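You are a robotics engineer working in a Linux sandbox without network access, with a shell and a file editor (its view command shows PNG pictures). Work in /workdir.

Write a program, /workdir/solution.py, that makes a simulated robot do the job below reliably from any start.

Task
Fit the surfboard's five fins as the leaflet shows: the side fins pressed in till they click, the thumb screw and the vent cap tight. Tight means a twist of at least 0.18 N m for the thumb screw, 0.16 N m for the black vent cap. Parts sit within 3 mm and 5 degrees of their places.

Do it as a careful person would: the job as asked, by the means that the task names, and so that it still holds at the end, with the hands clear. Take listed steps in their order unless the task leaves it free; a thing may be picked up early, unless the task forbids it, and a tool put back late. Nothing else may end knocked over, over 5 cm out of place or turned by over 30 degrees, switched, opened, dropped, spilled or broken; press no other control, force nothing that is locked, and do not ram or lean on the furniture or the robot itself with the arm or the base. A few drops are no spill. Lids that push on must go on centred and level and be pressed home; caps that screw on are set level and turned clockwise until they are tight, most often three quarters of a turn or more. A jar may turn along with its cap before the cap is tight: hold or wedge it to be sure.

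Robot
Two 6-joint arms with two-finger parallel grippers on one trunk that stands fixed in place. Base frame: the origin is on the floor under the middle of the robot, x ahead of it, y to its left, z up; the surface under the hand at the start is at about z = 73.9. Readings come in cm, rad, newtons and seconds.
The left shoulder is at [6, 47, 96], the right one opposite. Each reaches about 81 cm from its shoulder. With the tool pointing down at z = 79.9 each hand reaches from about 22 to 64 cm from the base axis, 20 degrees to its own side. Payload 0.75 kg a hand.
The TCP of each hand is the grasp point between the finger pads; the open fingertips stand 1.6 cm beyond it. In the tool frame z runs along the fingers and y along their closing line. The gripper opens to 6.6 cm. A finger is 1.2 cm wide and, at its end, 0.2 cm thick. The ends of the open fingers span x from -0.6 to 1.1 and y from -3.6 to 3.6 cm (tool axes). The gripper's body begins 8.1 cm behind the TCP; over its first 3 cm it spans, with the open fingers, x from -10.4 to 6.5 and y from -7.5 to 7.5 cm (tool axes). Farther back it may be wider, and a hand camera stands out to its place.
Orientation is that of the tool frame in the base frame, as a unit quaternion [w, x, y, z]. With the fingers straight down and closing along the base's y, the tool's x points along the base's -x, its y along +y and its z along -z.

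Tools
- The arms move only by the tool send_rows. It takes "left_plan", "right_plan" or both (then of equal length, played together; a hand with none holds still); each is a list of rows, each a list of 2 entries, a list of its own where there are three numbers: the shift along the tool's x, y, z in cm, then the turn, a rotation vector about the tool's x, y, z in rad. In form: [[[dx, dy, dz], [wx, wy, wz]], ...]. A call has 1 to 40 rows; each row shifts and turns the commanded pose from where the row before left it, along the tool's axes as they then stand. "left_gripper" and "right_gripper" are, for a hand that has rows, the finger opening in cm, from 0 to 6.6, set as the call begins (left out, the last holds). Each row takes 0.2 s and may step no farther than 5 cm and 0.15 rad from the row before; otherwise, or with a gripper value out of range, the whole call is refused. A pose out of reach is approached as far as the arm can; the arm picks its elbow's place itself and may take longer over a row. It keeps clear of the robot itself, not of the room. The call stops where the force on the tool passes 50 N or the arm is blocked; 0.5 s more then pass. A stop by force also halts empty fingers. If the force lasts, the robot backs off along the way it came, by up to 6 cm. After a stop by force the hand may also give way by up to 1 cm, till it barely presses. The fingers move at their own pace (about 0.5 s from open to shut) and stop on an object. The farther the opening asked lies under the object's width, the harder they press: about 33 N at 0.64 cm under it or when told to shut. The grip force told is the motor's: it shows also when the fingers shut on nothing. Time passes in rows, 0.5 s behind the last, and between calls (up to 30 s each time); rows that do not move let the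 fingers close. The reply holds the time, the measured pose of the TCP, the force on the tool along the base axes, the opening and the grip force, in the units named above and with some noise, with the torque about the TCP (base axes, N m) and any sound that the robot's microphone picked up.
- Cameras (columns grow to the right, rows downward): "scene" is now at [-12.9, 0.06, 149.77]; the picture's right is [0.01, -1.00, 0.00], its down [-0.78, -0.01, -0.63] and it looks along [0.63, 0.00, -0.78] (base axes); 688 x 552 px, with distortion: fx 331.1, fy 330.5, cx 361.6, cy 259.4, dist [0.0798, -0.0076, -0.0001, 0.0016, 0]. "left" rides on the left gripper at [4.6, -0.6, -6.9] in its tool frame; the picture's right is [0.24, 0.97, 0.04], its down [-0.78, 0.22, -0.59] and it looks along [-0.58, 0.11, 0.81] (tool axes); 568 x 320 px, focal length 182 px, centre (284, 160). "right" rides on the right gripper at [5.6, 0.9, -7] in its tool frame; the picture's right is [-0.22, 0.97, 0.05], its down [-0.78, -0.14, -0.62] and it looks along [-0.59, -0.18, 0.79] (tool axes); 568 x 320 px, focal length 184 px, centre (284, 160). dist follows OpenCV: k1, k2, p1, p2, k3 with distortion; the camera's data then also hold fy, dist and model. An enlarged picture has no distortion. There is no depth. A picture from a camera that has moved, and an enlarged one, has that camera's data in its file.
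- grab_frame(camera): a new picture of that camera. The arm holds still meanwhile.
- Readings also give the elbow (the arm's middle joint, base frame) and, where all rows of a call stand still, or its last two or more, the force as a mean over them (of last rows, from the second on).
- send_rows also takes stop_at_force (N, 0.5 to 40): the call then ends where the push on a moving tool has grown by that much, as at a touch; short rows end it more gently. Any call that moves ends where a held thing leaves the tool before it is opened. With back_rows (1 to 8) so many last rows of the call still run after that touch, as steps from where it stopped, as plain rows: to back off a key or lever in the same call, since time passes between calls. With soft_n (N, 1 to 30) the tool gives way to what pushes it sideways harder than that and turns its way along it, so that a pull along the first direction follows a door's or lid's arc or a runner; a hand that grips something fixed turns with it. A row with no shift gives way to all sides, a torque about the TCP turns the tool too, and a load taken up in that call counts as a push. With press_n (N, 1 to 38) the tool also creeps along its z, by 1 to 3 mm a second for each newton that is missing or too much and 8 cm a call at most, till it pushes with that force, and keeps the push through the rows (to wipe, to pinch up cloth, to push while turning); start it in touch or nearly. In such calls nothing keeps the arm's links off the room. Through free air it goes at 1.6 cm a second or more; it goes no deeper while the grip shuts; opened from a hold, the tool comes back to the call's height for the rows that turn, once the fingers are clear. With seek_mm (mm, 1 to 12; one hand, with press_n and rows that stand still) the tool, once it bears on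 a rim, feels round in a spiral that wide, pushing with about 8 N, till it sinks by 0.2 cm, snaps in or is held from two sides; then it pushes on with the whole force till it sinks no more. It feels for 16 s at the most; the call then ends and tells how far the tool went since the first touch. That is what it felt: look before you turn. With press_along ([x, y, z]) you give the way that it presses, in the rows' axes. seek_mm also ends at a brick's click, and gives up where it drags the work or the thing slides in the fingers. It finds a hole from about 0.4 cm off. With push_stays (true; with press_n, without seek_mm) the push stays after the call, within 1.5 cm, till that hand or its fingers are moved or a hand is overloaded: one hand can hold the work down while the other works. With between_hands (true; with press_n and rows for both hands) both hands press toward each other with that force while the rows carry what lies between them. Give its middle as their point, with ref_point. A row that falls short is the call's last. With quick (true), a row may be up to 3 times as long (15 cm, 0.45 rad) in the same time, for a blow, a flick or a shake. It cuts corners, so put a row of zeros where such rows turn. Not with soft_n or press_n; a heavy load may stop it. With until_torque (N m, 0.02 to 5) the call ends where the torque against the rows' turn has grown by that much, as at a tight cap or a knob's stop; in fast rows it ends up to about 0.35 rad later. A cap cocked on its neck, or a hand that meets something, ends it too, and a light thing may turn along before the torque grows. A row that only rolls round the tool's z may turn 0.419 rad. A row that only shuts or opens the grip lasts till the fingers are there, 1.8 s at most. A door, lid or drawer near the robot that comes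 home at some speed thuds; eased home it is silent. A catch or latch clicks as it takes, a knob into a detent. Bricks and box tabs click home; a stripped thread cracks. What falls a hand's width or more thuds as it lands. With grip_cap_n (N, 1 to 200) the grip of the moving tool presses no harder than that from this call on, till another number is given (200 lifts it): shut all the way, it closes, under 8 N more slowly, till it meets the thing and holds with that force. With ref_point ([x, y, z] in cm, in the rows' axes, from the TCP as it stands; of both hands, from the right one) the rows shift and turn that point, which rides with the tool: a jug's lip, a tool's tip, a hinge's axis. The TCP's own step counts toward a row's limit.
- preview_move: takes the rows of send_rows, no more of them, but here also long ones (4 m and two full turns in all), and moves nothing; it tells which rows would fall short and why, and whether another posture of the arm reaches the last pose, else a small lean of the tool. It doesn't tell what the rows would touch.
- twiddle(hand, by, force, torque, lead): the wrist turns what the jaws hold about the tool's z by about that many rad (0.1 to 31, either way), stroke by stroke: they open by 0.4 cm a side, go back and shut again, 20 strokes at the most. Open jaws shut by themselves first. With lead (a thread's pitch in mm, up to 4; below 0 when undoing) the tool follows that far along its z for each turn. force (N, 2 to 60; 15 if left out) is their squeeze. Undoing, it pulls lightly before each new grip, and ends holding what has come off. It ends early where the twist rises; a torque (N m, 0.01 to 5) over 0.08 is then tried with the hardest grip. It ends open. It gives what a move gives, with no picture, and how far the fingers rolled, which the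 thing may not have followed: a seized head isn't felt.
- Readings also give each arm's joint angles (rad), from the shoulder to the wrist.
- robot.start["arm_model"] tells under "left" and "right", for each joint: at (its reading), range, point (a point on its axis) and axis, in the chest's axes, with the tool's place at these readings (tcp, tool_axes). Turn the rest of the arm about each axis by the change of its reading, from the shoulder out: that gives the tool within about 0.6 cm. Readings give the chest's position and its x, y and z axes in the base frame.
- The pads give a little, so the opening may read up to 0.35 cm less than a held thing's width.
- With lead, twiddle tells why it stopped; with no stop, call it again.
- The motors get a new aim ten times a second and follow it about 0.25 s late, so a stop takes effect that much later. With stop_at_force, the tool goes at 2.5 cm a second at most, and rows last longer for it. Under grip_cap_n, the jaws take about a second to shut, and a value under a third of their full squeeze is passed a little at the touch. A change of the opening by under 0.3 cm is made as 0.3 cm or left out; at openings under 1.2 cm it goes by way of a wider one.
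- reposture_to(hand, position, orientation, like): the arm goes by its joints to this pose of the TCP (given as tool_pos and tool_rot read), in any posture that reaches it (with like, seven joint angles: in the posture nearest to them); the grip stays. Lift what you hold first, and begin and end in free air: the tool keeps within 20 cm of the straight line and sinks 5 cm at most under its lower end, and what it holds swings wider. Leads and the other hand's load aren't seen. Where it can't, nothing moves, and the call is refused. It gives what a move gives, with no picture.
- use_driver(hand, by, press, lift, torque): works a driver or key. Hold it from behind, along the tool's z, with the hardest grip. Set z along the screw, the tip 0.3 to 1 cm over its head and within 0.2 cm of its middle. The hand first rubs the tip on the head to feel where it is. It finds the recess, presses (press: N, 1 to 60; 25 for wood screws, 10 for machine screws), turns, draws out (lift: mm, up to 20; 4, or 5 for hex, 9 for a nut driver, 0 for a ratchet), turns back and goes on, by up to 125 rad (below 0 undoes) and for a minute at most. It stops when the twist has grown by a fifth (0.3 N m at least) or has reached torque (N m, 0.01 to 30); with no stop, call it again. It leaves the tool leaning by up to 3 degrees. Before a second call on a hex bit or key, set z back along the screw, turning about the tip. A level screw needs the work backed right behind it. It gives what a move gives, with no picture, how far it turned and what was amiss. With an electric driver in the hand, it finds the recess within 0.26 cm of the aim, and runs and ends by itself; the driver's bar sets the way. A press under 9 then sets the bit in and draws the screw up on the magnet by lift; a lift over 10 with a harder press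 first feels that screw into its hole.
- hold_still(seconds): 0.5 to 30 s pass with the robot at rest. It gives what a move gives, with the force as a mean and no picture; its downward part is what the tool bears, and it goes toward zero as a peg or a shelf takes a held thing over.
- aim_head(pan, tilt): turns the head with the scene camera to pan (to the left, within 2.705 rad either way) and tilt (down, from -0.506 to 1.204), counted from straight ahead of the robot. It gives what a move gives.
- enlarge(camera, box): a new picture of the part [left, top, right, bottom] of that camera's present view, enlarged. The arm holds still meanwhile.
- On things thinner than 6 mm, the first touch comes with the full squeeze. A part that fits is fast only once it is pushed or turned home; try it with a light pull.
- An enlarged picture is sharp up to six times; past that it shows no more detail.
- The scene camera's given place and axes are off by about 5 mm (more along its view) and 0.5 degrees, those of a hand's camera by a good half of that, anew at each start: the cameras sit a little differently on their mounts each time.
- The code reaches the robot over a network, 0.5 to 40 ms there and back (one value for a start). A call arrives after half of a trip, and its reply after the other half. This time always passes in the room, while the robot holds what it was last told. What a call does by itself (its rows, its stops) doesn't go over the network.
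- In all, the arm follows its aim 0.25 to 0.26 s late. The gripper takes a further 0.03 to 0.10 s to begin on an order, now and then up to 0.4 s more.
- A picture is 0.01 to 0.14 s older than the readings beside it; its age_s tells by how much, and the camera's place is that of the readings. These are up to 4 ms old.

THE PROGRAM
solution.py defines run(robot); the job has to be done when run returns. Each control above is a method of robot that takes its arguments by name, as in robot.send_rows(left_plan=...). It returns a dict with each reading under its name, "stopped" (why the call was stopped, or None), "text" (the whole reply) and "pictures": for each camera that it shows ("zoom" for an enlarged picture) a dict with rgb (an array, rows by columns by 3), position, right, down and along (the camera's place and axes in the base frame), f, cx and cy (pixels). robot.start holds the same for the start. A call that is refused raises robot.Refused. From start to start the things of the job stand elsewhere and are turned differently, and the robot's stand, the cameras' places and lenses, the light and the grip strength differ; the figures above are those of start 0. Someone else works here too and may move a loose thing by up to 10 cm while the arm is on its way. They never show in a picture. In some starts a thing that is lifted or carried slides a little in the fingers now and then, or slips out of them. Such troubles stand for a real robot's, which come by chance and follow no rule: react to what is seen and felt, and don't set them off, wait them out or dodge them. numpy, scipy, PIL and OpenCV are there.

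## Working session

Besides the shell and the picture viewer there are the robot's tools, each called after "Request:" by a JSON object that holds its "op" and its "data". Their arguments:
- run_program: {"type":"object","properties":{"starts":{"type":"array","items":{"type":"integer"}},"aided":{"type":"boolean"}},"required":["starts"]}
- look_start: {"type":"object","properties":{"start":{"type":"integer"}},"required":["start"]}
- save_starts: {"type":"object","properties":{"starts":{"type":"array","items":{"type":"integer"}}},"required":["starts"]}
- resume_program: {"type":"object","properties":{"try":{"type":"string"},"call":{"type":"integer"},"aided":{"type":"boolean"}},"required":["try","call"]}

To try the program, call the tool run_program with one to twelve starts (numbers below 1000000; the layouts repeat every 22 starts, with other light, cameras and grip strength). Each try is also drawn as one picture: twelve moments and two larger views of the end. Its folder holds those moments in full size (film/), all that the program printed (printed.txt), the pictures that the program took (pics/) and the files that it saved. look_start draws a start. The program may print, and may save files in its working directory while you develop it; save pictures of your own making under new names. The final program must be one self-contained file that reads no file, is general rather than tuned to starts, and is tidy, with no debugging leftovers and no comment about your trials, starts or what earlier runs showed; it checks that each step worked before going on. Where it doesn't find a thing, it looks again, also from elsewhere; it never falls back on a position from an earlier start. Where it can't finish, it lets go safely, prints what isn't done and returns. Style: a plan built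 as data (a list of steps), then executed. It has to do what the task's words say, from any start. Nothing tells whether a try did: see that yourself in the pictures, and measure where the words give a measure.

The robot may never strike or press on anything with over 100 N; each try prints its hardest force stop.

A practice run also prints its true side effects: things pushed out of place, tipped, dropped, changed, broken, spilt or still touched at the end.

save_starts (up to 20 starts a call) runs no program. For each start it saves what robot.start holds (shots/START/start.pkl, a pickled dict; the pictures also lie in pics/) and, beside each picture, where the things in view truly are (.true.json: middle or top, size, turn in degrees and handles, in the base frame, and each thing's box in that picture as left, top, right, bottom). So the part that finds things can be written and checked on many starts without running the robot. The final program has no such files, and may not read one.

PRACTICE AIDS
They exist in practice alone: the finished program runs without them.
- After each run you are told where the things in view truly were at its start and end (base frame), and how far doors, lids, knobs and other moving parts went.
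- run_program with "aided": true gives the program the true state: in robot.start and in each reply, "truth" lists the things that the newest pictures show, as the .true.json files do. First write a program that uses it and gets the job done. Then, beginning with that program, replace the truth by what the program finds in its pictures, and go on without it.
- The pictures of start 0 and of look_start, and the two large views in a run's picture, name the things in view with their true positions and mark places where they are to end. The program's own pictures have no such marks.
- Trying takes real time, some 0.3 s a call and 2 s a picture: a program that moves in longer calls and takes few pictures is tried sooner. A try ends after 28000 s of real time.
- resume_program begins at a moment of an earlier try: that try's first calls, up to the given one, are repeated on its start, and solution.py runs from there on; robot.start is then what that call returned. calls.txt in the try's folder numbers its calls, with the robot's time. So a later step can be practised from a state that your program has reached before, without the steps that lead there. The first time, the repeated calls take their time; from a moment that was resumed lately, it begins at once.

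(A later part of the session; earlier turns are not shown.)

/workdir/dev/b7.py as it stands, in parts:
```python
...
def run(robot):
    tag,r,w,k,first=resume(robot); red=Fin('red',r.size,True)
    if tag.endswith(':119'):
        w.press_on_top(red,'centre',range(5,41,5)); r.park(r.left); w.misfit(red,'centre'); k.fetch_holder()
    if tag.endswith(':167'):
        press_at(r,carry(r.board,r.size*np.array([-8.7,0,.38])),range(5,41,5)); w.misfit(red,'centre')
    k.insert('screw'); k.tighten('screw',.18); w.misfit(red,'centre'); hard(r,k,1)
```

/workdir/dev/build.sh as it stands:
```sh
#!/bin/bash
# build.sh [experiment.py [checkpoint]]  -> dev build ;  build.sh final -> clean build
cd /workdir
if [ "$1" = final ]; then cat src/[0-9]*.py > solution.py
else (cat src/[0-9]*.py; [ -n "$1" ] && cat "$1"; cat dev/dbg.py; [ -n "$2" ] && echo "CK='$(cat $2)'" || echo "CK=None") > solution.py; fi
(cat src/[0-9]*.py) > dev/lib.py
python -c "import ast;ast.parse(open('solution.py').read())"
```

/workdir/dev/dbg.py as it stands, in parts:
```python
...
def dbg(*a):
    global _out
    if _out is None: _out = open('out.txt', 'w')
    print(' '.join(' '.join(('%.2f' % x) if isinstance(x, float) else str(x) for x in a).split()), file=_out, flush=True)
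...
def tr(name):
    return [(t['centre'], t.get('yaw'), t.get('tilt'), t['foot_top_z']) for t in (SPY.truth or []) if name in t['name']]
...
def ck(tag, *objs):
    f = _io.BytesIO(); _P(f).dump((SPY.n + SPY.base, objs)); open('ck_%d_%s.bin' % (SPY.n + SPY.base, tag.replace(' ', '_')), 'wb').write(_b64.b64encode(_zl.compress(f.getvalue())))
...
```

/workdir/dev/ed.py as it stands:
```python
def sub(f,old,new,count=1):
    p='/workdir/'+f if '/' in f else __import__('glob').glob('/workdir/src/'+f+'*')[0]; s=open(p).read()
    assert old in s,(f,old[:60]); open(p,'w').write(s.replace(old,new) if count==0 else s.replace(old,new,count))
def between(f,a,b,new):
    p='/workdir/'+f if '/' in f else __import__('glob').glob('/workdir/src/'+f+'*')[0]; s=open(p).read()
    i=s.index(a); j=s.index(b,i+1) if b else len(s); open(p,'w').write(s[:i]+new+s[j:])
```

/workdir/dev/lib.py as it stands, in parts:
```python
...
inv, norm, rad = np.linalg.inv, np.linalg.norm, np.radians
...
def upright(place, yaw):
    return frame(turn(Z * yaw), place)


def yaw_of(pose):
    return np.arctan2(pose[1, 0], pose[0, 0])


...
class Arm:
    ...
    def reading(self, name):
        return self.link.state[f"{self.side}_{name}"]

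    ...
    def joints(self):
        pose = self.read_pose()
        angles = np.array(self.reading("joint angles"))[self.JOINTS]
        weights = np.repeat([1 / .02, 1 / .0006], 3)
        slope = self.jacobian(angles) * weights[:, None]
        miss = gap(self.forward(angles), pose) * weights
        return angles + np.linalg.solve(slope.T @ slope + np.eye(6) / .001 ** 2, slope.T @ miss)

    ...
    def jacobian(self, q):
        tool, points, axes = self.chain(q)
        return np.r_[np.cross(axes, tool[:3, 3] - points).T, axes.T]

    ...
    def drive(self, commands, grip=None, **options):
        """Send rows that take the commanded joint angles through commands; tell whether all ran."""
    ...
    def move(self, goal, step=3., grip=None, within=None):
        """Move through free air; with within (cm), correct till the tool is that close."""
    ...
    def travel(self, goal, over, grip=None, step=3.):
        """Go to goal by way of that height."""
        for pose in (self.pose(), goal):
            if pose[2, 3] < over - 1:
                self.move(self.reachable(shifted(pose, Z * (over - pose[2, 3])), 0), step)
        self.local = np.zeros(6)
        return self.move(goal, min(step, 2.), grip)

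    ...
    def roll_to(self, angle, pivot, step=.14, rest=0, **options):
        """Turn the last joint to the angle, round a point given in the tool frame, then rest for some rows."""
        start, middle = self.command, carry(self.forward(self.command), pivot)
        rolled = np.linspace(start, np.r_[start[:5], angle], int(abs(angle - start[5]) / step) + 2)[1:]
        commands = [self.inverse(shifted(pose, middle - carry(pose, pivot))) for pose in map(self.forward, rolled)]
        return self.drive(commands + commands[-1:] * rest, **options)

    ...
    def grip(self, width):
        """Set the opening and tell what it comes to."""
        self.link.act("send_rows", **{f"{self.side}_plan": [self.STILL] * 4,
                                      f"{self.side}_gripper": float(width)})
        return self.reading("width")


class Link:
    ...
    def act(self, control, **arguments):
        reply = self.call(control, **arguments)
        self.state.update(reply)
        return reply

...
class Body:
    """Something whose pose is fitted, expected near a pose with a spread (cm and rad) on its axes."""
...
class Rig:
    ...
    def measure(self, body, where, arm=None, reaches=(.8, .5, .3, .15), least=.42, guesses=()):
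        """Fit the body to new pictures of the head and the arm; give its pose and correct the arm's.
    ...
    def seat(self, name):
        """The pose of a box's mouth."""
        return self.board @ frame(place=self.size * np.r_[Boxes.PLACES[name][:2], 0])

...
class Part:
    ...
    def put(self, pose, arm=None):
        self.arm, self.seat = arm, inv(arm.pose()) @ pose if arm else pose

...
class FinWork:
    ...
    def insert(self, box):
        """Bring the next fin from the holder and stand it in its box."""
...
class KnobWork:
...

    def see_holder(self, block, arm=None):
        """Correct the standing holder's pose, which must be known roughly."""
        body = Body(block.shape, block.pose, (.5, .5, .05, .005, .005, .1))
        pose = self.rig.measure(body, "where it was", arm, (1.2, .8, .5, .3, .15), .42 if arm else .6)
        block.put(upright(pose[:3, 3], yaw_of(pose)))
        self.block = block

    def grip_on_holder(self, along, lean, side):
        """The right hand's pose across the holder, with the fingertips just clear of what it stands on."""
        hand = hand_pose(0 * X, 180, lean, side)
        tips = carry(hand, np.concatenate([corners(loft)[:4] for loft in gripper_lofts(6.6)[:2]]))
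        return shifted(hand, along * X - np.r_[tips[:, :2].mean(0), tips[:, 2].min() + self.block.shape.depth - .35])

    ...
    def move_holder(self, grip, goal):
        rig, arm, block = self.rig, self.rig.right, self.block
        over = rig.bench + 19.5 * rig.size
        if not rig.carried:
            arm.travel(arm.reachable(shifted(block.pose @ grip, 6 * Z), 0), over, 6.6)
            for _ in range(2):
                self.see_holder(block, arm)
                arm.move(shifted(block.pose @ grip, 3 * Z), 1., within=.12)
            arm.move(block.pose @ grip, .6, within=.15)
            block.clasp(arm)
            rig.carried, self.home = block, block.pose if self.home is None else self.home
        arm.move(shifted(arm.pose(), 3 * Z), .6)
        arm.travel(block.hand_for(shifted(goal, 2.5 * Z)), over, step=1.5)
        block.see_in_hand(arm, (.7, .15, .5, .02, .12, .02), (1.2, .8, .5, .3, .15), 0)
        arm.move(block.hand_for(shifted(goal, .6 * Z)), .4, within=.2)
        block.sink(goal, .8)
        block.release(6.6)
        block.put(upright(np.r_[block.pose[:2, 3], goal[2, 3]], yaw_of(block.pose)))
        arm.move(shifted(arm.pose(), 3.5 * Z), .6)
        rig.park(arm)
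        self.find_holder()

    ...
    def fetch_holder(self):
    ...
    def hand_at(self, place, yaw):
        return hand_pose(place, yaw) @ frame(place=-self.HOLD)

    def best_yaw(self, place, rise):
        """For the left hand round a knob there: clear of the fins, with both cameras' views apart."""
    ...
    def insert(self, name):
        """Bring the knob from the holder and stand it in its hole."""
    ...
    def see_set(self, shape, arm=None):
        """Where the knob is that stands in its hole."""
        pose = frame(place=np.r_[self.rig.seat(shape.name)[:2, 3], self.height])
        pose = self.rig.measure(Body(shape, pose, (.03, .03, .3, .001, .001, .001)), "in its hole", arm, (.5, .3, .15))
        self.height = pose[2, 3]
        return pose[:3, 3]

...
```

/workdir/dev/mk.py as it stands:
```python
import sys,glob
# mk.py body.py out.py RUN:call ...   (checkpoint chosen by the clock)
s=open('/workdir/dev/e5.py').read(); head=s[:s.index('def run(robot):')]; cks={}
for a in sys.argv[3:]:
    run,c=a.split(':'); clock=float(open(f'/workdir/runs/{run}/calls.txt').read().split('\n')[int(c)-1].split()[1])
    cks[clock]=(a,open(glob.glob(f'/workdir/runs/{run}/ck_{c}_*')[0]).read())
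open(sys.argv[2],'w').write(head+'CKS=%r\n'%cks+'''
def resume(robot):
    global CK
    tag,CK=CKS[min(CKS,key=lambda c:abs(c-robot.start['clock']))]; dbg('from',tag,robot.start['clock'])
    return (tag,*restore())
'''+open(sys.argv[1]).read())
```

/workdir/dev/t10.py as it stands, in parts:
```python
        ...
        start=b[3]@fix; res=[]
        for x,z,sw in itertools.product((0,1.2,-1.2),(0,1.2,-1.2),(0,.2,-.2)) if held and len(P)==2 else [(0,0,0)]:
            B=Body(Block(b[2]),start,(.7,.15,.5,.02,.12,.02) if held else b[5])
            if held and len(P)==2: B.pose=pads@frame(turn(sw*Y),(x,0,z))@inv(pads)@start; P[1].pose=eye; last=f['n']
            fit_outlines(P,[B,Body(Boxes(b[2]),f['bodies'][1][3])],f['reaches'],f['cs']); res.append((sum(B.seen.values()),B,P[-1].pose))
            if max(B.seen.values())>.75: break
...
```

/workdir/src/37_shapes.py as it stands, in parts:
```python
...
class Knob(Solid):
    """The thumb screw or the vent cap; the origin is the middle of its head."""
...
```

View /workdir/pics/a.png

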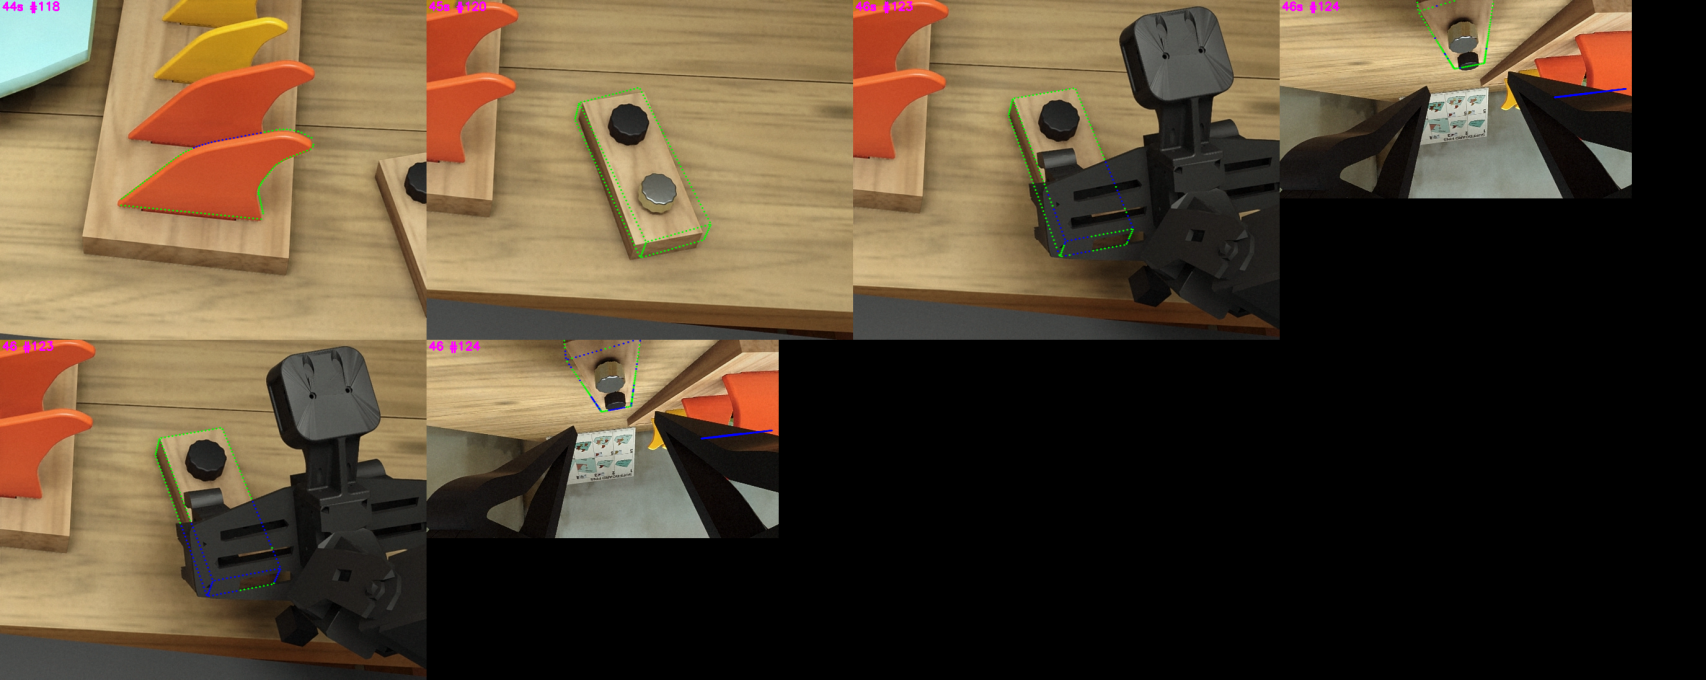

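```bash
cd /workdir/dev && python - <<'E'
from ed import *
between('60','    def see_holder(','    def grip_on_holder(','''    def see_holder(self, block, arm=None):
        """Correct the standing holder's pose; with the arm over it, that must be known well."""
        spread, reaches, least = (.15, (.5, .3, .15), .3) if arm else (.5, (1.2, .8, .5, .3, .15), .6)
        body = Body(block.shape, block.pose, (spread, spread, .05, .005, .005, spread / 5))
        pose = self.rig.measure(body, "where it was", arm, reaches, least)
        block.put(upright(pose[:3, 3], yaw_of(pose)))
        self.block = block

''')
sub('60','(.7, .15, .5, .02, .12, .02), (1.2, .8, .5, .3, .15), 0)','(.5, .15, .3, .02, .1, .02), (.8, .5, .3, .15), 0)')
s=open('t10.py').read()
s=s.replace("(0,1.2,-1.2)","(0,.8,-.8)").replace("(.7,.15,.5,.02,.12,.02) if held else b[5]","(.5,.15,.3,.02,.1,.02) if held else (.15,.15,.05,.005,.005,.03) if len(P)==2 else b[5]").replace("f['reaches']","(.8,.5,.3,.15) if held else (.5,.3,.15) if len(P)==2 else f['reaches']").replace('02[03]','020')
open('t10.py','w').write(s)
s=open('b7.py').read().replace('range(5,41,5)','range(5,26,5)'); open('b7.py','w').write(s)
E
cd .. && python dev/mk.py dev/b7.py dev/e7.py 020_start5:119 020_start5:167 && dev/build.sh dev/e7.py && cd dev && python t10.py 020_start5 | sed 's/ | [0-9]*> [0-9]*//g'
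```

```text
0_start0  | 0.0,-0.0 49/35 | 0.0,-0.0 48/41 |H -0.8,0.1,-0.1 62/52 | -0.0,-0.0 85/66 | 0.0,-0.0 75/99 |H 0.4,-0.1,0.2 49/60
0_start1  | 0.0,-0.0 78/54 | 0.0,-0.0 66/72 |H 0.1,-0.4,0.1 52/52 | 0.0,-0.0 90/80 | -0.0,-0.0 79/98 |H -0.1,0.0,-0.2 67/69
0_start11 
0_start12  | 0.0,0.0 76/86 | 0.0,-0.0 76/90 |H -0.1,-0.0,-0.1 67/63 | 0.0,0.0 45/82 | -0.0,0.0 45/75 | -0.0,0.0 88/99 | -0.0,-0.0 78/98 |H 0.4,0.1,-0.2 45/69
0_start14  | -0.0,-0.0 94/60 | -0.0,-0.0 74/74 |H 0.1,0.2,0.0 61/74 | -0.0,0.0 88/99 | -0.0,0.0 78/98 |H 0.0,0.2,-0.0 41/72
0_start18  | -0.0,0.0 59/51 | -0.0,-0.0 48/56 |H 0.0,0.1,-0.2 41/52 | -0.0,0.0 73/64 | -0.0,0.0 65/69 |H 0.3,0.1,-0.5 48/64
0_start19  | -0.0,-0.0 98/98 | -0.0,-0.0 96/88 |H 0.3,-0.0,0.0 75/54 | -0.0,0.0 42/49 | 0.0,0.0 41/68 |H 2> 3 | -0.0,0.0 38/76 | -0.0,-0.0 44/76 |H -0.1,-0.2,-0.2 70/73 | 0.0,0.0 87/84 | -0.0,-0.0 79/91 |H 0.2,-0.1,0.2 40/76
0_start2  | -0.0,0.0 35/79 | 0.0,0.0 34/93 |H -0.0,-0.0,-0.2 66/65 | 0.0,-0.0 84/88 | 0.0,-0.0 80/100 |H 0.0,-0.1,0.0 31/66
0_start21  | -0.0,0.0 25/49 | -0.0,-0.0 10/58 |H -0.1,-0.1,0.1 58/49 | 0.0,0.0 78/58 | -0.0,0.0 61/86 |H 0.0,0.0,0.1 15/56
0_start5  | 0.0,0.0 25/51 | -0.1,-0.0 18/56 |H 0.0,-0.1,0.0 50/36 | -0.0,-0.0 74/66 | 0.0,0.0 58/88 |H 0.2,0.1,-0.6 16/38 => -0.1,-0.1,-1.3 19/60
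0_start7  | 0.0,0.0 63/49 | 0.0,-0.0 45/62 |H 0.0,-0.1,-0.2 60/54 | -0.0,-0.0 86/58 | 0.0,-0.0 73/78 |H 0.2,-0.2,0.0 43/68
0_start9  | -0.0,0.0 78/45 | 0.0,-0.0 63/49 |H 0.0,-0.1,-0.1 51/47 | -0.0,-0.0 82/54 | 0.0,-0.0 63/70 |H -0.1,-0.1,-0.6 61/64
```

Request:
{"op": "resume_program", "data": {"try": "020_start5", "call": 119, "aided": true}}

```text
start 5: the program ran to its end; ended at 771 s after 343 calls; force stops 0; side effects: the hand isn't clear of fin screw; picture: runs/025_start5/film.png
truly, at the start (base frame, cm): red centre fin middle [61.9, -7.4, 81.6], turned -106.0 degrees; orange fin middle [38.6, -2.9, 80.6], turned -107.0 degrees; orange fin middle [44.2, -4.5, 80.6], turned -106.0 degrees; yellow fin middle [49.8, -5.8, 79.3], turned -106.0 degrees; yellow fin middle [55.3, -7.4, 79.3], turned -106.0 degrees; thumb screw middle [36.0, -23.2, 75.9], turned 149.0 degrees; black vent cap middle [41.5, -25.2, 75.9], turned -148.0 degrees; screw holder middle [38.8, -24.2, 74.6], turned -110.0 degrees; fin holder middle [50.1, -4.9, 74.7], turned -106.0 degrees
truly, at the end (base frame, cm): red centre fin middle [49.8, 20.5, 87.7], turned -85.0 degrees; orange fin middle [38.6, -2.9, 80.6], turned -107.0 degrees; orange fin middle [44.1, -4.5, 80.6], turned -106.0 degrees; yellow fin middle [49.8, -5.8, 79.3], turned -106.0 degrees; yellow fin middle [55.3, -7.4, 79.3], turned -106.0 degrees; thumb screw middle [49.1, 29.3, 82.7], turned -49.0 degrees; black vent cap middle [42.4, 16.5, 84.6], turned -33.0 degrees; screw holder middle [42.6, 13.7, 83.3], turned 5.0 degrees; fin holder middle [50.1, -4.9, 74.7], turned -106.0 degrees
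```

Request:
{"op": "resume_program", "data": {"try": "020_start5", "call": 167, "aided": true}}

```text
start 5: the program ran to its end; ended at 363 s after 87 calls; force stops 0; side effects: the hand isn't clear of fin screw; picture: runs/026_start5/film.png
truly, at the start (base frame, cm): red centre fin middle [61.9, -7.4, 81.6], turned -106.0 degrees; orange fin middle [38.6, -2.9, 80.6], turned -107.0 degrees; orange fin middle [44.2, -4.5, 80.6], turned -106.0 degrees; yellow fin middle [49.8, -5.8, 79.3], turned -106.0 degrees; yellow fin middle [55.3, -7.4, 79.3], turned -106.0 degrees; thumb screw middle [36.0, -23.2, 75.9], turned 149.0 degrees; black vent cap middle [41.5, -25.2, 75.9], turned -148.0 degrees; screw holder middle [38.8, -24.2, 74.6], turned -110.0 degrees; fin holder middle [50.1, -4.9, 74.7], turned -106.0 degrees
truly, at the end (base frame, cm): 
<run_path>.Missing: the thumb screw is not to be seen in its hole
```

```bash
cd /workdir && for r in 025 026; do grep "^hard\|^truth\|^stroke\|sound\|crack\|^final\|^held\|Troub" runs/${r}_start5/out.txt | cut -c1-200; echo; done
```

```text
final centre [-0.03 0. -0.12][-1.1 0.3 -0.3] False
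held #47 screw holder slid [ 0.32 -0.19 0.22][ 0.3 -4. 0.1] local [ 0.08 -0.03 0.15] 27 [0.57 0.52] [0.61 0.52]
held #97 screw slid [ 0.08 0.01 -0.05][-0. 0.1 -0. ] local [-0.04 -0.04 -0.06] 1 [0.76 0.59] [0.76 0.59]
stroke 5.71 [ 0.13 -0.01 1.47] h 1.88
stroke 5.72 [0.25 0. 1.22] h 1.82
stroke 5.72 [ 0.24 -0.03 1.21] h 1.76
stroke 5.71 [ 0.2 -0.02 1.15] h 1.69
stroke 5.71 [ 0.26 -0.04 1.26] h 1.61
stroke 5.72 [ 0.09 -0.03 1.25] h 1.55
stroke 2.06 [ 0.21 -0.01 1.26] h 1.48 11 15 12 13 16 21 16 20 15 23 22 21 18 26 15 24 22 20 22 25 24 19 25 24 23 27 24 27 27 24 24 27 27 23 27 25 27 28 28 25 26 28 27 26 33
stroke 0.38 [ 0.16 -0.03 1.16] h 1.47 23 23 28 28 35 27 31 28 34 29 34 29 27 28 31 35 32 35 31 31 33 28 35 28 33 31 31 37 33 34 33
final centre [-0.05 -0. -0.13][-1.2 0.4 -0.3] False
truth [([49.1, 29.3, 82.7], -30.0, 0, [81.1, 84.2])] h 1.441
hard 40.58 21 36 28 32 36 33 36 33 38 35 36 37 35 39 37 40 34 34 35 31 31 31 40 30 38
truth [([49.1, 29.3, 82.7], -49.0, 0, [81.1, 84.2])] h 1.440

final centre [-0.02 0. -0.11][-1.1 0.4 -0.6] False
held #54 screw slid [ 0.03 -0.02 -0.06][ 0. -0.1 -0. ] local [-0.03 -0.05 -0.06] 25 [0.7 0.53] [0.72 0.57]
stroke 5.71 [ 0.01 -0.13 1.88] h 1.89
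```

```bash
cd /workdir/dev && grep -v "^ *File\|^Trace\|\^\|^top" ../runs/026_start5/out.txt | cut -c1-150; cat k2.py; python k2.py 026_start5 left 62-88; python show.py 026_start5 50-90;  n=$(python show.py 026_start5 50-90 | tail -1 | cut -d' ' -f1); python show.py 026_start5 2 .8 $((n-1)) $n
```

```text
from 020_start5:167 239.80
final centre [-0.02 0. -0.11][-1.1 0.4 -0.6] False
take #43 screw left [0.29 0. 1.25][-64.5 0.1 179.8] 2.24
held #54 screw slid [ 0.03 -0.02 -0.06][ 0. -0.1 -0. ] local [-0.03 -0.05 -0.06] 25 [0.7 0.53] [0.72 0.57]
#65 f 0 [-0.2 0.11 -0.29][ 0.1 0. -0.2] F [-2 2 1]
#66 f 0 [-0.15 0.08 -0.69][-0.1 0.2 0.1] F [-4 2 0]
sink screw True 0.69
#67 f 0 [-0.02 0.06 -0.84][-0.1 -0.1 0.2] F [-3 0 1]
#68 f 0 [-0.04 0.04 -0.95][-0.1 -0.1 0.1] F [-4 2 5]
#69 f 0 [-0.04 0.04 -0.95][-0.1 -0.1 0.1] F [-5 2 6]
sink screw False 0.95
take #81 screw left [ 0.15 -0.06 1.39][ -39.6 0.1 -179.9] 2.24
stroke 5.71 [ 0.01 -0.13 1.88] h 1.89
cpu 3.29
from ld import *
import sys
L=load(sys.argv[1])
class R: start=L['start']
r=Rig(R); np.set_printoptions(formatter={'float':'{:6.3f}'.format})
s=sys.argv[2]; a=r.arms[s]; lo,hi=map(int,sys.argv[3].split('-'))
print(a.low,a.high,a.crook)
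r.link.state=dict(L['start']); C=a.read_pose(); q0=c0=a.joints()
for i,(name,kw,rep) in enumerate(L['log']):
    if name not in('send_rows','twiddle'): continue
    r.link.state.update(rep)
    if s+'_plan' in kw or name=='twiddle':
        P=frame()
        for d,w in kw.get(s+'_plan',[]): P=P@frame(turn(w),d)
        q=a.joints()
        if lo<=i+1<=hi: print(i+1,len(kw.get(s+'_plan',[])),'q',q,'pos',np.array(a.reading('tool_pos')),'cmd',a.read_pose()[:3,:3]@P[:3,3],np.round(a.reading('contact_force')).astype(int),rep['stopped'])
        q0=q
6 #54 ['s', 'l'] [('screw', {'s': 0.7, 'l': 0.53}), ('Boxes', {'s': 0.4, 'l': 0.23})]
7 #54 ['s', 'l'] [('screw', {'s': 0.72, 'l': 0.57}), ('Boxes', {'s': 0.4, 'l': 0.23})]
8 #54 ['s', 'l'] [('screw', {'s': 0.72, 'l': 0.53}), ('Boxes', {'s': 0.4, 'l': 0.23})]
9 #54 ['s', 'l'] [('screw', {'s': 0.72, 'l': 0.53}), ('Boxes', {'s': 0.4, 'l': 0.23})]
10 #54 ['s', 'l'] [('screw', {'s': 0.24, 'l': 0.59}), ('Boxes', {'s': 0.4, 'l': 0.23})]
11 #54 ['s', 'l'] [('screw', {'s': 0.7, 'l': 0.57}), ('Boxes', {'s': 0.4, 'l': 0.23})]
12 #54 ['s', 'l'] [('screw', {'s': 0.72, 'l': 0.57}), ('Boxes', {'s': 0.4, 'l': 0.23})]
13 #54 ['s', 'l'] [('screw', {'s': 0.72, 'l': 0.55}), ('Boxes', {'s': 0.4, 'l': 0.23})]
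14 #54 ['s', 'l'] [('screw', {'s': 0.72, 'l': 0.55}), ('Boxes', {'s': 0.4, 'l': 0.23})]
15 #54 ['s', 'l'] [('screw', {'s': 0.74, 'l': 0.33}), ('Boxes', {'s': 0.4, 'l': 0.23})]
16 #54 ['s', 'l'] [('screw', {'s': 0.7, 'l': 0.31}), ('Boxes', {'s': 0.4, 'l': 0.23})]
17 #54 ['s', 'l'] [('screw', {'s': 0.69, 'l': 0.31}), ('Boxes', {'s': 0.4, 'l': 0.23})]
18 #54 ['s', 'l'] [('screw', {'s': 0.7, 'l': 0.29}), ('Boxes', {'s': 0.4, 'l': 0.23})]
19 #54 ['s', 'l'] [('screw', {'s': 0.74, 'l': 0.27}), ('Boxes', {'s': 0.4, 'l': 0.23})]
20 #54 ['s', 'l'] [('screw', {'s': 0.7, 'l': 0.29}), ('Boxes', {'s': 0.4, 'l': 0.23})]
21 #54 ['s', 'l'] [('screw', {'s': 0.26, 'l': 0.53}), ('Boxes', {'s': 0.4, 'l': 0.23})]
22 #54 ['s', 'l'] [('screw', {'s': 0.2, 'l': 0.57}), ('Boxes', {'s': 0.4, 'l': 0.23})]
23 #54 ['s', 'l'] [('screw', {'s': 0.2, 'l': 0.57}), ('Boxes', {'s': 0.4, 'l': 0.23})]
24 #54 ['s', 'l'] [('screw', {'s': 0.2, 'l': 0.41}), ('Boxes', {'s': 0.4, 'l': 0.23})]
25 #54 ['s', 'l'] [('screw', {'s': 0.33, 'l': 0.43}), ('Boxes', {'s': 0.4, 'l': 0.23})]
26 #54 ['s', 'l'] [('screw', {'s': 0.74, 'l': 0.53}), ('Boxes', {'s': 0.4, 'l': 0.23})]
27 #54 ['s', 'l'] [('screw', {'s': 0.22, 'l': 0.49}), ('Boxes', {'s': 0.4, 'l': 0.23})]
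28 #54 ['s', 'l'] [('screw', {'s': 0.24, 'l': 0.55}), ('Boxes', {'s': 0.4, 'l': 0.23})]
29 #54 ['s', 'l'] [('screw', {'s': 0.22, 'l': 0.47}), ('Boxes', {'s': 0.4, 'l': 0.23})]
30 #54 ['s', 'l'] [('screw', {'s': 0.76, 'l': 0.16}), ('Boxes', {'s': 0.4, 'l': 0.23})]
31 #73 ['s', 'l'] [('screw', {'s': 0.91, 'l': 0.96}), ('Boxes', {'s': 0.48, 'l': 0.2})]
32 #87 ['s', 'l'] [('screw', {'s': 0.26, 'l': 0.38}), ('Boxes', {'s': 0.47, 'l': 0.22})]Traceback (most recent call last):
  File "/workdir/dev/k2.py", line 5, in <module>
    r=Rig(R); np.set_printoptions(formatter={'float':'{:6.3f}'.format})
  File "/workdir/dev/lib.py", line 776, in __init__
    self.left, self.right = Arm(self.link, "left"), Arm(self.link, "right")
                            ~~~^^^^^^^^^^^^^^^^^^^
  File "/workdir/dev/lib.py", line 140, in __init__
    self.eye = inv(self.read_pose()) @ Picture(side, link.robot.start["pictures"][side]).pose
                                                     ~~~~~~~~~~~~~~~~~~~~~~~~~~~~^^^^^^
KeyError: 'left'
```

View /workdir/pics/a.png

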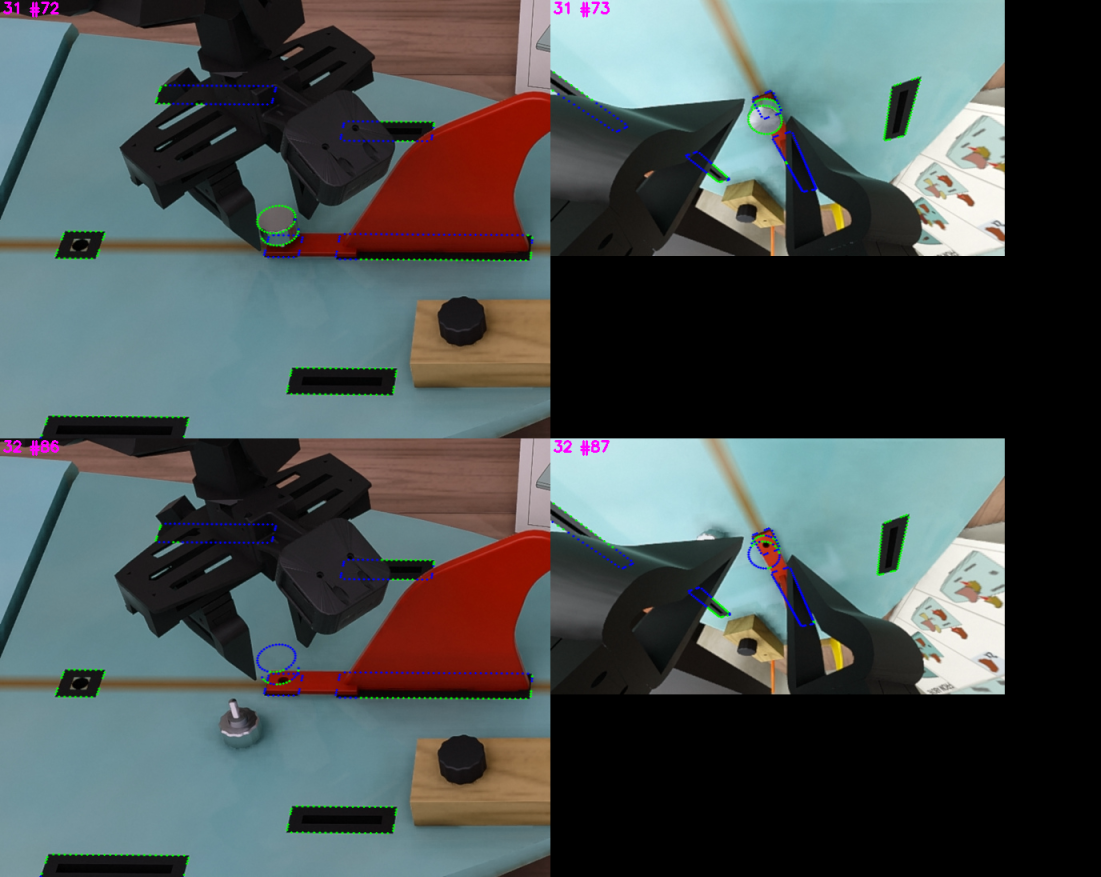

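```bash
cd /workdir && cat > dev/b8.py <<'E'
def hold(r,k,q,force=2,shape='screw'):
    arm,shape=r.left,Knob(shape,r.size)
    place=np.r_[r.seat(shape.name)[:2,3],k.height]
    if norm(arm.pose()[:3,3]-place)>3: arm.travel(k.hand_at(place+1.5*Z,k.best_yaw(place,1)),r.board[2,3]+19,shape.thick+1.3)
    k.looking=getattr(k,'looking',arm.joints()[5])
    arm.grip(shape.thick+1.5); arm.roll_to(k.looking,0*X)
    place=k.see_set(shape,arm); dbg('truth',tr('thumb'),'h %.3f'%(k.height-r.board[2,3]))
    if q is None: return
    arm.move(k.hand_at(place,np.degrees(yaw_of(arm.pose()))),.3,within=.1)
    arm.roll_to(min(q,arm.high[5]-.08),0*X)
    arm.move(k.hand_at(place,np.degrees(yaw_of(arm.pose()))),.3,within=.07)
    arm.grip(0); q=arm.joints(); arm.drive(np.linspace(arm.command,q+arm.jacobian(q).T@np.r_[-Z,0,0,0]*force/100/arm.STIFFNESS,4)[1:])
def free(r,k,n):
    for _ in range(n): hold(r,k,9); q=r.left.joints()[5]; r.left.roll_to(r.left.low[5]+.05,k.HOLD,.1,until_torque=.09); dbg('free',np.degrees(q-r.left.joints()[5]))
def probe(r,k,step,n,stop=9):
    arm=r.left; q=arm.joints()[5]; s=[]
    for c in range(n):
        arm.roll_to(arm.command[5]-step,k.HOLD); a=arm.reading('ft_torque')[2]
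        r.link.act('hold_still',seconds=2); r.link.act('hold_still',seconds=2); b=arm.reading('ft_torque')[2]; s.append('%d/%d'%(round(100*a),round(100*b)))
        if b>stop: break
    dbg('probe',np.degrees(q-arm.joints()[5]),*s,arm.reading('contact_force'))
def run(robot):
    tag,r,w,k,first=resume(robot)
    if tag.endswith(':50'):
        k.fetch_holder(); k.insert('screw'); free(r,k,5); hold(r,k,9); r.left.roll_to(r.left.command[5]-5,k.HOLD,.1); hold(r,k,1); ck('nofin',r,w,k,0)
        probe(r,k,.05,45,.33); hold(r,k,0); probe(r,k,-.01,8); probe(r,k,-.05,25); probe(r,k,.05,30,.33); hold(r,k,None)
    if tag.endswith(':228'):
        free(r,k,5); hold(r,k,9); r.left.roll_to(r.left.command[5]-5,k.HOLD,.1); hold(r,k,1); ck('fin',r,w,k,0)
        probe(r,k,.05,28); probe(r,k,.025,50); hold(r,k,0); probe(r,k,-.025,60); hold(r,k,None)
E
python dev/mk.py dev/b8.py dev/e7.py 020_start5:50 020_start5:228 && dev/build.sh dev/e7.py
```

```text
(no output)
```

Request:
{"op": "resume_program", "data": {"try": "020_start5", "call": 50, "aided": true}}

```text
start 5: the program ran to its end; ended at 1002 s after 504 calls; force stops 0; side effects: the hand isn't clear of fin screw; picture: runs/027_start5/film.png
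truly, at the start (base frame, cm): red centre fin middle [61.9, -7.4, 81.6], turned -106.0 degrees; orange fin middle [38.6, -2.9, 80.6], turned -107.0 degrees; orange fin middle [44.2, -4.5, 80.6], turned -106.0 degrees; yellow fin middle [49.8, -5.8, 79.3], turned -106.0 degrees; yellow fin middle [55.3, -7.4, 79.3], turned -106.0 degrees; thumb screw middle [36.0, -23.2, 75.9], turned 149.0 degrees; black vent cap middle [41.5, -25.2, 75.9], turned -148.0 degrees; screw holder middle [38.8, -24.2, 74.6], turned -110.0 degrees; fin holder middle [50.1, -4.9, 74.7], turned -106.0 degrees
truly, at the end (base frame, cm): red centre fin middle [61.9, -7.4, 81.6], turned -106.0 degrees; orange fin middle [38.6, -2.9, 80.6], turned -107.0 degrees; orange fin middle [44.2, -4.5, 80.6], turned -106.0 degrees; yellow fin middle [49.8, -5.8, 79.3], turned -106.0 degrees; yellow fin middle [55.3, -7.4, 79.3], turned -106.0 degrees; thumb screw middle [49.1, 29.3, 82.7], turned 7.0 degrees; black vent cap middle [42.8, 14.8, 84.6], turned -32.0 degrees; screw holder middle [43.2, 11.8, 83.3], turned 6.0 degrees; fin holder middle [50.1, -4.9, 74.7], turned -106.0 degrees
```

Request:
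{"op": "resume_program", "data": {"try": "020_start5", "call": 228, "aided": true}}

```text
start 5: the program ran to its end; ended at 303 s after 4 calls; force stops 0; side effects: the hand isn't clear of fin centre; picture: runs/028_start5/film.png
truly, at the start (base frame, cm): red centre fin middle [61.9, -7.4, 81.6], turned -106.0 degrees; orange fin middle [38.6, -2.9, 80.6], turned -107.0 degrees; orange fin middle [44.2, -4.5, 80.6], turned -106.0 degrees; yellow fin middle [49.8, -5.8, 79.3], turned -106.0 degrees; yellow fin middle [55.3, -7.4, 79.3], turned -106.0 degrees; thumb screw middle [36.0, -23.2, 75.9], turned 149.0 degrees; black vent cap middle [41.5, -25.2, 75.9], turned -148.0 degrees; screw holder middle [38.8, -24.2, 74.6], turned -110.0 degrees; fin holder middle [50.1, -4.9, 74.7], turned -106.0 degrees
truly, at the end (base frame, cm): 
<run_path>.Missing: the thumb screw is not to be seen in its hole
```

```bash
cd /workdir && for r in 027 028; do grep "^probe\|^truth\|^free\|sound\|crack\|^final\|Troub\|Missing" runs/${r}_start5/out.txt | cut -c1-600; echo; done
```

```text
truth [([49.1, 29.3, 83.1], -126.0, 0, [81.6, 84.7])] h 1.858
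free 328.68
truth [([49.1, 29.3, 83.0], -94.0, 0, [81.5, 84.6])] h 1.800
free 327.11
truth [([49.1, 29.3, 83.0], -61.0, 0, [81.4, 84.5])] h 1.722
free 327.19
truth [([49.1, 29.3, 82.9], -29.0, 0, [81.4, 84.4])] h 1.654
free 327.33
truth [([49.1, 29.3, 82.8], 4.0, 0, [81.3, 84.4])] h 1.581
free 328.31
truth [([49.1, 29.3, 82.8], 36.0, 0, [81.2, 84.3])] h 1.506
truth [([49.1, 29.3, 82.7], 111.0, 0, [81.2, 84.2])] h 1.444
probe 108.60 4/5 0/8 2/-3 3/4 4/4 4/3 2/4 5/0 4/1 3/-4 1/6 8/1 4/-1 6/3 6/7 -2/-2 4/1 6/5 3/4 5/4 5/3 4/3 9/5 6/3 3/3 2/3 5/1 8/8 11/7 9/4 11/13 19/12 13/11 20/20 25/20 27/17 14/13 26/25 41/35 [-2.2, 0.4, 2.7]
truth [([49.1, 29.3, 82.7], 7.0, 0, [81.1, 84.2])] h 1.422
probe -3.13 -7/-5 -7/-4 -15/-12 -12/-14 -18/-14 -19/-14 -22/-12 -18/-15 [-0.4, 1.4, -0.3]
probe -72.55 -19/-13 -22/-16 -18/-10 -15/-6 -14/-10 -12/-10 -9/-4 -6/-3 -5/-4 -1/-5 -3/1 -3/-3 -5/-4 -3/2 -2/-6 -1/0 -4/-2 -1/-3 -4/-5 -7/-1 -6/-2 -5/-6 -5/-3 -3/-6 -1/-4 [0.0, -0.8, 5.2]
probe 76.47 0/-6 5/4 3/4 -2/0 4/4 6/4 1/0 8/11 6/4 3/4 6/2 6/-1 8/6 5/4 5/1 3/3 7/4 10/2 14/4 15/4 11/9 18/10 18/12 19/19 23/12 24/13 20/16 47/42 [1.4, -0.5, -0.5]
truth [([49.1, 29.3, 82.7], 7.0, 0, [81.1, 84.2])] h 1.429

Traceback (most recent call last): File "solution.py", line 1688, in run try: _run(SPY) ~~~~^^^^^ File "solution.py", line 1637, in run free(r,k,5); hold(r,k,9); r.left.roll_to(r.left.command[5]-5,k.HOLD,.1); hold(r,k,1); ck('fin',r,w,k,0) ~~~~^^^^^^^ File "solution.py", line 1623, in free for _ in range(n): hold(r,k,9); q=r.left.joints()[5]; r.left.roll_to(r.left.low[5]+.05,k.HOLD,.1,until_torque=.09); dbg('free',np.degrees(q-r.left.joints()[5])) ~~~~^^^^^^^ File "solution.py", line 1616, in hold place=k.see_set(shape,arm); dbg('truth',tr('thumb'),'h %.3f'%(k.height-r.board[2,3])) File "solut
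```

```bash
cd /workdir/dev && python show.py 028_start5 0-9; python show.py 028_start5 2 .8 0s 0; head -1 ../runs/028_start5/out.txt; sed -n '228p' ../runs/020_start5/calls.txt; sed -n 41,58p ../runs/020_start5/out.txt | cut -c1-140
```

```text
0 #4 ['s', 'l'] [('screw', {'s': 0.32, 'l': 0.29}), ('Boxes', {'s': 0.47, 'l': 0.22})]
from 020_start5:228 301.30
228 301.1 s send_rows
take #193 screw left [ 0.19 -0.06 1.38][ -63.9 0.1 -180. ] 2.24
held #200 [ 0.24 -0.04 1.14][ -63.9 0.2 -179.9] local [ 0.02 -0.07 -0.07][ 0. -0.1 -0. ] yaw 49.70
#213 f 0 [ 0.05 -0.08 -0.01][-0.1 -0.3 0.1] F [-3 1 6]
sink screw False 0.01
#214 f 0 [-0.15 -0.02 0.06][0.1 0.4 0.2] F [ 1 0 -3]
#217 f 0 [-0.02 0.01] [-0.06 -0.04 -0.22][0.1 0.3 0.1] F [-2 1 0]
#218 f 0 [-0.02 0.01] [ 0.02 -0.04 -0.44][0.1 0.2 0.1] F [-1 1 2]
#219 f 0 [-0.02 0.01] [ 0.11 -0.02 -0.44][ 0. -0. -0.1] F [-1 0 7]
sink screw False 0.44
#220 f 0 [-0.02 0.01] [-0.09 -0.05 -0.31][ 0. 0.2 -0.1] F [ 4 -2 -2]
#223 f 0 [ 0. -0.04] [ 0.01 -0.01 -0.46][ 0. -0. -0.2] F [-4 2 2]
#224 f 0 [ 0. -0.04] [ 0.03 0.01 -0.65][-0. -0. -0.] F [1 0 1]
sink screw True 0.65
#225 f 0 [-0.01 0.05 -0.92][-0. 0. -0.] F [ 1 -1 1]
#226 f 0 [-0.01 0.05 -0.93][-0. 0. -0.] F [0 1 7]
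sink screw False 0.93
STEP #228 tighten the thumb screw
take #234 screw left [ 0.29 -0.01 1.24][-39.9 0.1 179.7] 2.24
```

View /workdir/pics/a.png

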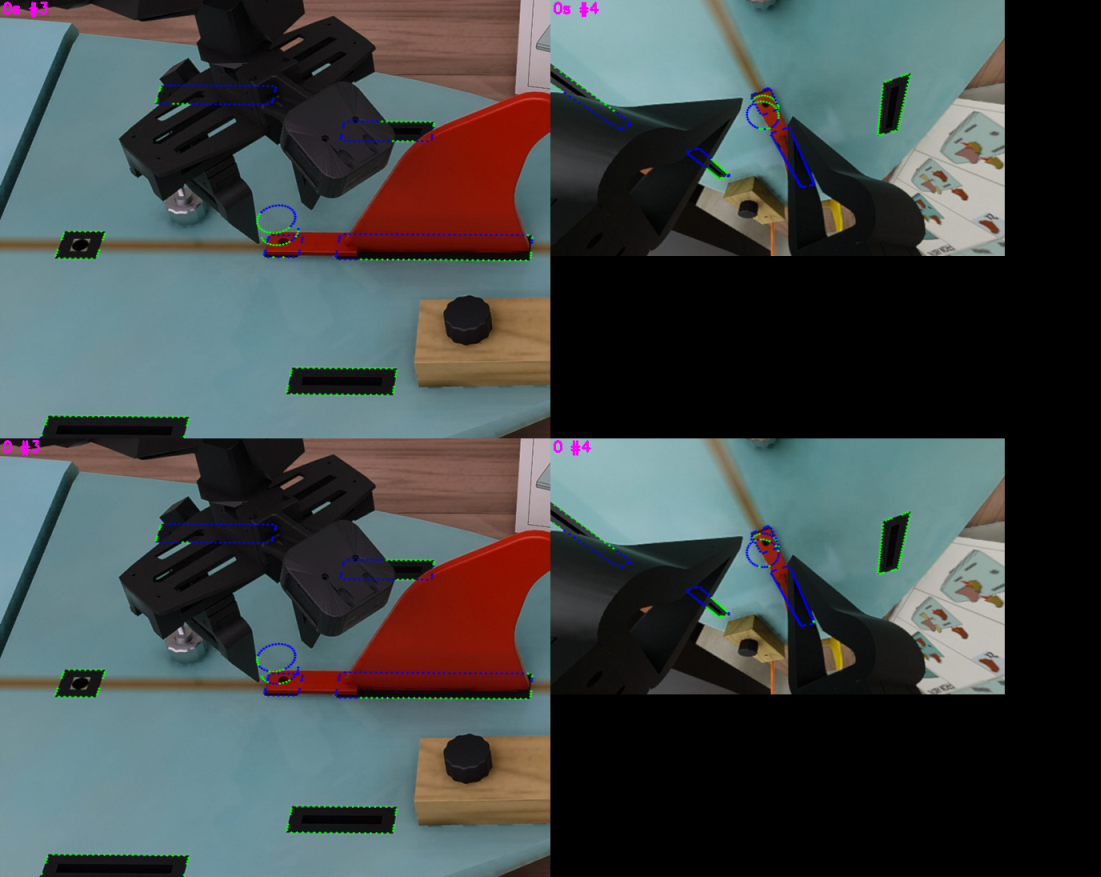

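```bash
cd /workdir && sed -i "s/if tag.endswith(':228'):/if tag.endswith(':167'):\n        k.insert('screw')/" dev/b8.py && python dev/mk.py dev/b8.py dev/e7.py 020_start5:50 020_start5:167 && dev/build.sh dev/e7.py
```

```text
(no output)
```

Request:
{"op": "resume_program", "data": {"try": "020_start5", "call": 167, "aided": true}}

```text
start 5: the program ran to its end; ended at 1323 s after 583 calls; force stops 0; side effects: the hand isn't clear of fin screw; fin screw was turned back after it was tightened; picture: runs/029_start5/film.png
truly, at the start (base frame, cm): red centre fin middle [61.9, -7.4, 81.6], turned -106.0 degrees; orange fin middle [38.6, -2.9, 80.6], turned -107.0 degrees; orange fin middle [44.2, -4.5, 80.6], turned -106.0 degrees; yellow fin middle [49.8, -5.8, 79.3], turned -106.0 degrees; yellow fin middle [55.3, -7.4, 79.3], turned -106.0 degrees; thumb screw middle [36.0, -23.2, 75.9], turned 149.0 degrees; black vent cap middle [41.5, -25.2, 75.9], turned -148.0 degrees; screw holder middle [38.8, -24.2, 74.6], turned -110.0 degrees; fin holder middle [50.1, -4.9, 74.7], turned -106.0 degrees
truly, at the end (base frame, cm): red centre fin middle [49.8, 20.5, 87.7], turned -85.0 degrees; orange fin middle [38.6, -2.9, 80.6], turned -107.0 degrees; orange fin middle [44.1, -4.5, 80.6], turned -106.0 degrees; yellow fin middle [49.8, -5.8, 79.3], turned -106.0 degrees; yellow fin middle [55.3, -7.4, 79.3], turned -106.0 degrees; thumb screw middle [49.1, 29.3, 82.7], turned 106.0 degrees; black vent cap middle [41.4, 16.1, 84.6], turned -33.0 degrees; screw holder middle [41.6, 13.2, 83.3], turned 5.0 degrees; fin holder middle [50.1, -4.9, 74.7], turned -106.0 degrees
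```

```bash
cd /workdir && for r in 029; do grep "^probe\|^truth\|^free\|sound\|crack\|^final\|Troub\|Missing" runs/${r}_start5/out.txt | cut -c1-600; echo; done
```

```text
truth [([49.1, 29.3, 83.1], -76.0, 0, [81.6, 84.7])] h 1.888
free 327.40
truth [([49.1, 29.3, 83.0], -43.0, 0, [81.5, 84.6])] h 1.819
free 327.52
truth [([49.1, 29.3, 83.0], -11.0, 0, [81.4, 84.5])] h 1.756
free 327.33
truth [([49.1, 29.3, 82.9], 22.0, 0, [81.4, 84.4])] h 1.683
free 327.38
truth [([49.1, 29.3, 82.8], 55.0, 0, [81.3, 84.4])] h 1.612
free 327.41
truth [([49.1, 29.3, 82.8], 88.0, 0, [81.2, 84.3])] h 1.549
truth [([49.1, 29.3, 82.7], 162.0, 0, [81.2, 84.2])] h 1.482
probe 79.30 -1/1 5/2 3/4 7/7 6/4 3/3 4/2 4/1 3/0 2/0 2/3 2/5 3/2 2/2 2/2 6/2 1/0 2/4 2/5 4/-1 3/6 2/0 2/6 1/3 5/4 4/5 4/2 4/4 [1.6, -1.3, -1.6]
probe 70.33 0/2 4/9 7/6 9/5 10/5 9/5 8/8 15/8 13/5 17/6 15/6 23/8 26/9 23/6 23/11 27/11 22/8 20/7 21/12 22/10 22/13 18/7 24/14 27/10 25/12 22/12 29/11 23/13 27/14 24/13 28/14 27/12 28/13 27/15 30/11 27/14 30/16 28/15 34/12 34/14 29/17 29/15 32/14 29/21 31/18 29/17 35/19 35/17 32/20 27/17 [4.4, -2.0, 3.8]
truth [([49.1, 29.3, 82.7], 21.0, 0, [81.1, 84.2])] h 1.468
probe -84.55 -11/-4 -22/-4 -21/-9 -18/-6 -25/-5 -20/-2 -18/-11 -22/-3 -23/-5 -20/-13 -21/-6 -19/-6 -24/-7 -24/-10 -22/-3 -20/-7 -21/-6 -20/-6 -22/-5 -21/-6 -22/-4 -19/-5 -18/-8 -17/-4 -18/-5 -19/-7 -21/-4 -21/-8 -19/-3 -22/3 -14/-7 -16/-4 -12/-4 -18/-8 -15/-3 -18/-5 -8/-3 -11/-6 -7/-4 -3/0 -9/-4 1/-3 -4/-6 -4/-2 -6/-1 -8/-4 -6/-1 -3/-4 -2/-5 -5/-4 -5/-3 -1/-3 -5/-3 -3/-4 2/-1 -5/-1 -1/-5 -3/-2 0/-1 -7/-9 [5.2, -3.0, 5.4]
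truth [([49.1, 29.3, 82.7], 106.0, 0, [81.1, 84.2])] h 1.472
```

```bash
cd /workdir && ls runs/029_start5 | grep ck_; python - <<'E'
s=open('dev/b8.py').read(); s=s[:s.index('def run(robot)')]+'''
def back(r,k,total):
    arm=r.left
    for _ in range(total): hold(r,k,0); arm.roll_to(arm.command[5]+.55,k.HOLD,.003); dbg('back',arm.reading('ft_torque')[2])
    hold(r,k,None)
def run(robot):
    tag,r,w,k,first=resume(robot); arm=r.left
    VARIANT
'''
open('dev/b9.tpl','w').write(s)
E
cat > dev/v.sh <<'E'
#!/bin/bash
cd /workdir; python -c "import sys;open('dev/b9.py','w').write(open('dev/b9.tpl').read().replace('VARIANT',sys.argv[1]))" "$1"; shift; python dev/mk.py dev/b9.py dev/e7.py "$@" && dev/build.sh dev/e7.py
E
chmod +x dev/v.sh
```

```text
ck_317_fin.bin
```

```bash
cd /workdir && wc -l runs/029_start5/calls.txt; sed -n '1p;317p' runs/029_start5/calls.txt; dev/v.sh "arm.roll_to(arm.command[5]-1.3,k.HOLD,.05); probe(r,k,.04,2); back(r,k,3)" 029_start5:317
```

```text
750 runs/029_start5/calls.txt
1 5.0 s send_rows
317 504.6 s send_rows
```

Request:
{"op": "resume_program", "data": {"try": "029_start5", "call": 317, "aided": true}}

```text
start 5: the program ran to its end; ended at 699 s after 69 calls; force stops 0; side effects: the hand isn't clear of fin screw; fin screw was turned back after it was tightened; picture: runs/030_start5/film.png
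truly, at the start (base frame, cm): red centre fin middle [61.9, -7.4, 81.6], turned -106.0 degrees; orange fin middle [38.6, -2.9, 80.6], turned -107.0 degrees; orange fin middle [44.2, -4.5, 80.6], turned -106.0 degrees; yellow fin middle [49.8, -5.8, 79.3], turned -106.0 degrees; yellow fin middle [55.3, -7.4, 79.3], turned -106.0 degrees; thumb screw middle [36.0, -23.2, 75.9], turned 149.0 degrees; black vent cap middle [41.5, -25.2, 75.9], turned -148.0 degrees; screw holder middle [38.8, -24.2, 74.6], turned -110.0 degrees; fin holder middle [50.1, -4.9, 74.7], turned -106.0 degrees
truly, at the end (base frame, cm): red centre fin middle [49.8, 20.5, 87.7], turned -85.0 degrees; orange fin middle [38.6, -2.9, 80.6], turned -107.0 degrees; orange fin middle [44.1, -4.5, 80.6], turned -106.0 degrees; yellow fin middle [49.8, -5.8, 79.3], turned -106.0 degrees; yellow fin middle [55.3, -7.4, 79.3], turned -106.0 degrees; thumb screw middle [49.1, 29.3, 82.7], turned 176.0 degrees; black vent cap middle [41.4, 16.1, 84.6], turned -33.0 degrees; screw holder middle [41.6, 13.2, 83.3], turned 5.0 degrees; fin holder middle [50.1, -4.9, 74.7], turned -106.0 degrees
```

```bash
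cd /workdir && dev/v.sh "arm.roll_to(arm.command[5]-1.3,k.HOLD,.05); probe(r,k,.08,7); back(r,k,3)" 029_start5:317
```

```text
(no output)
```

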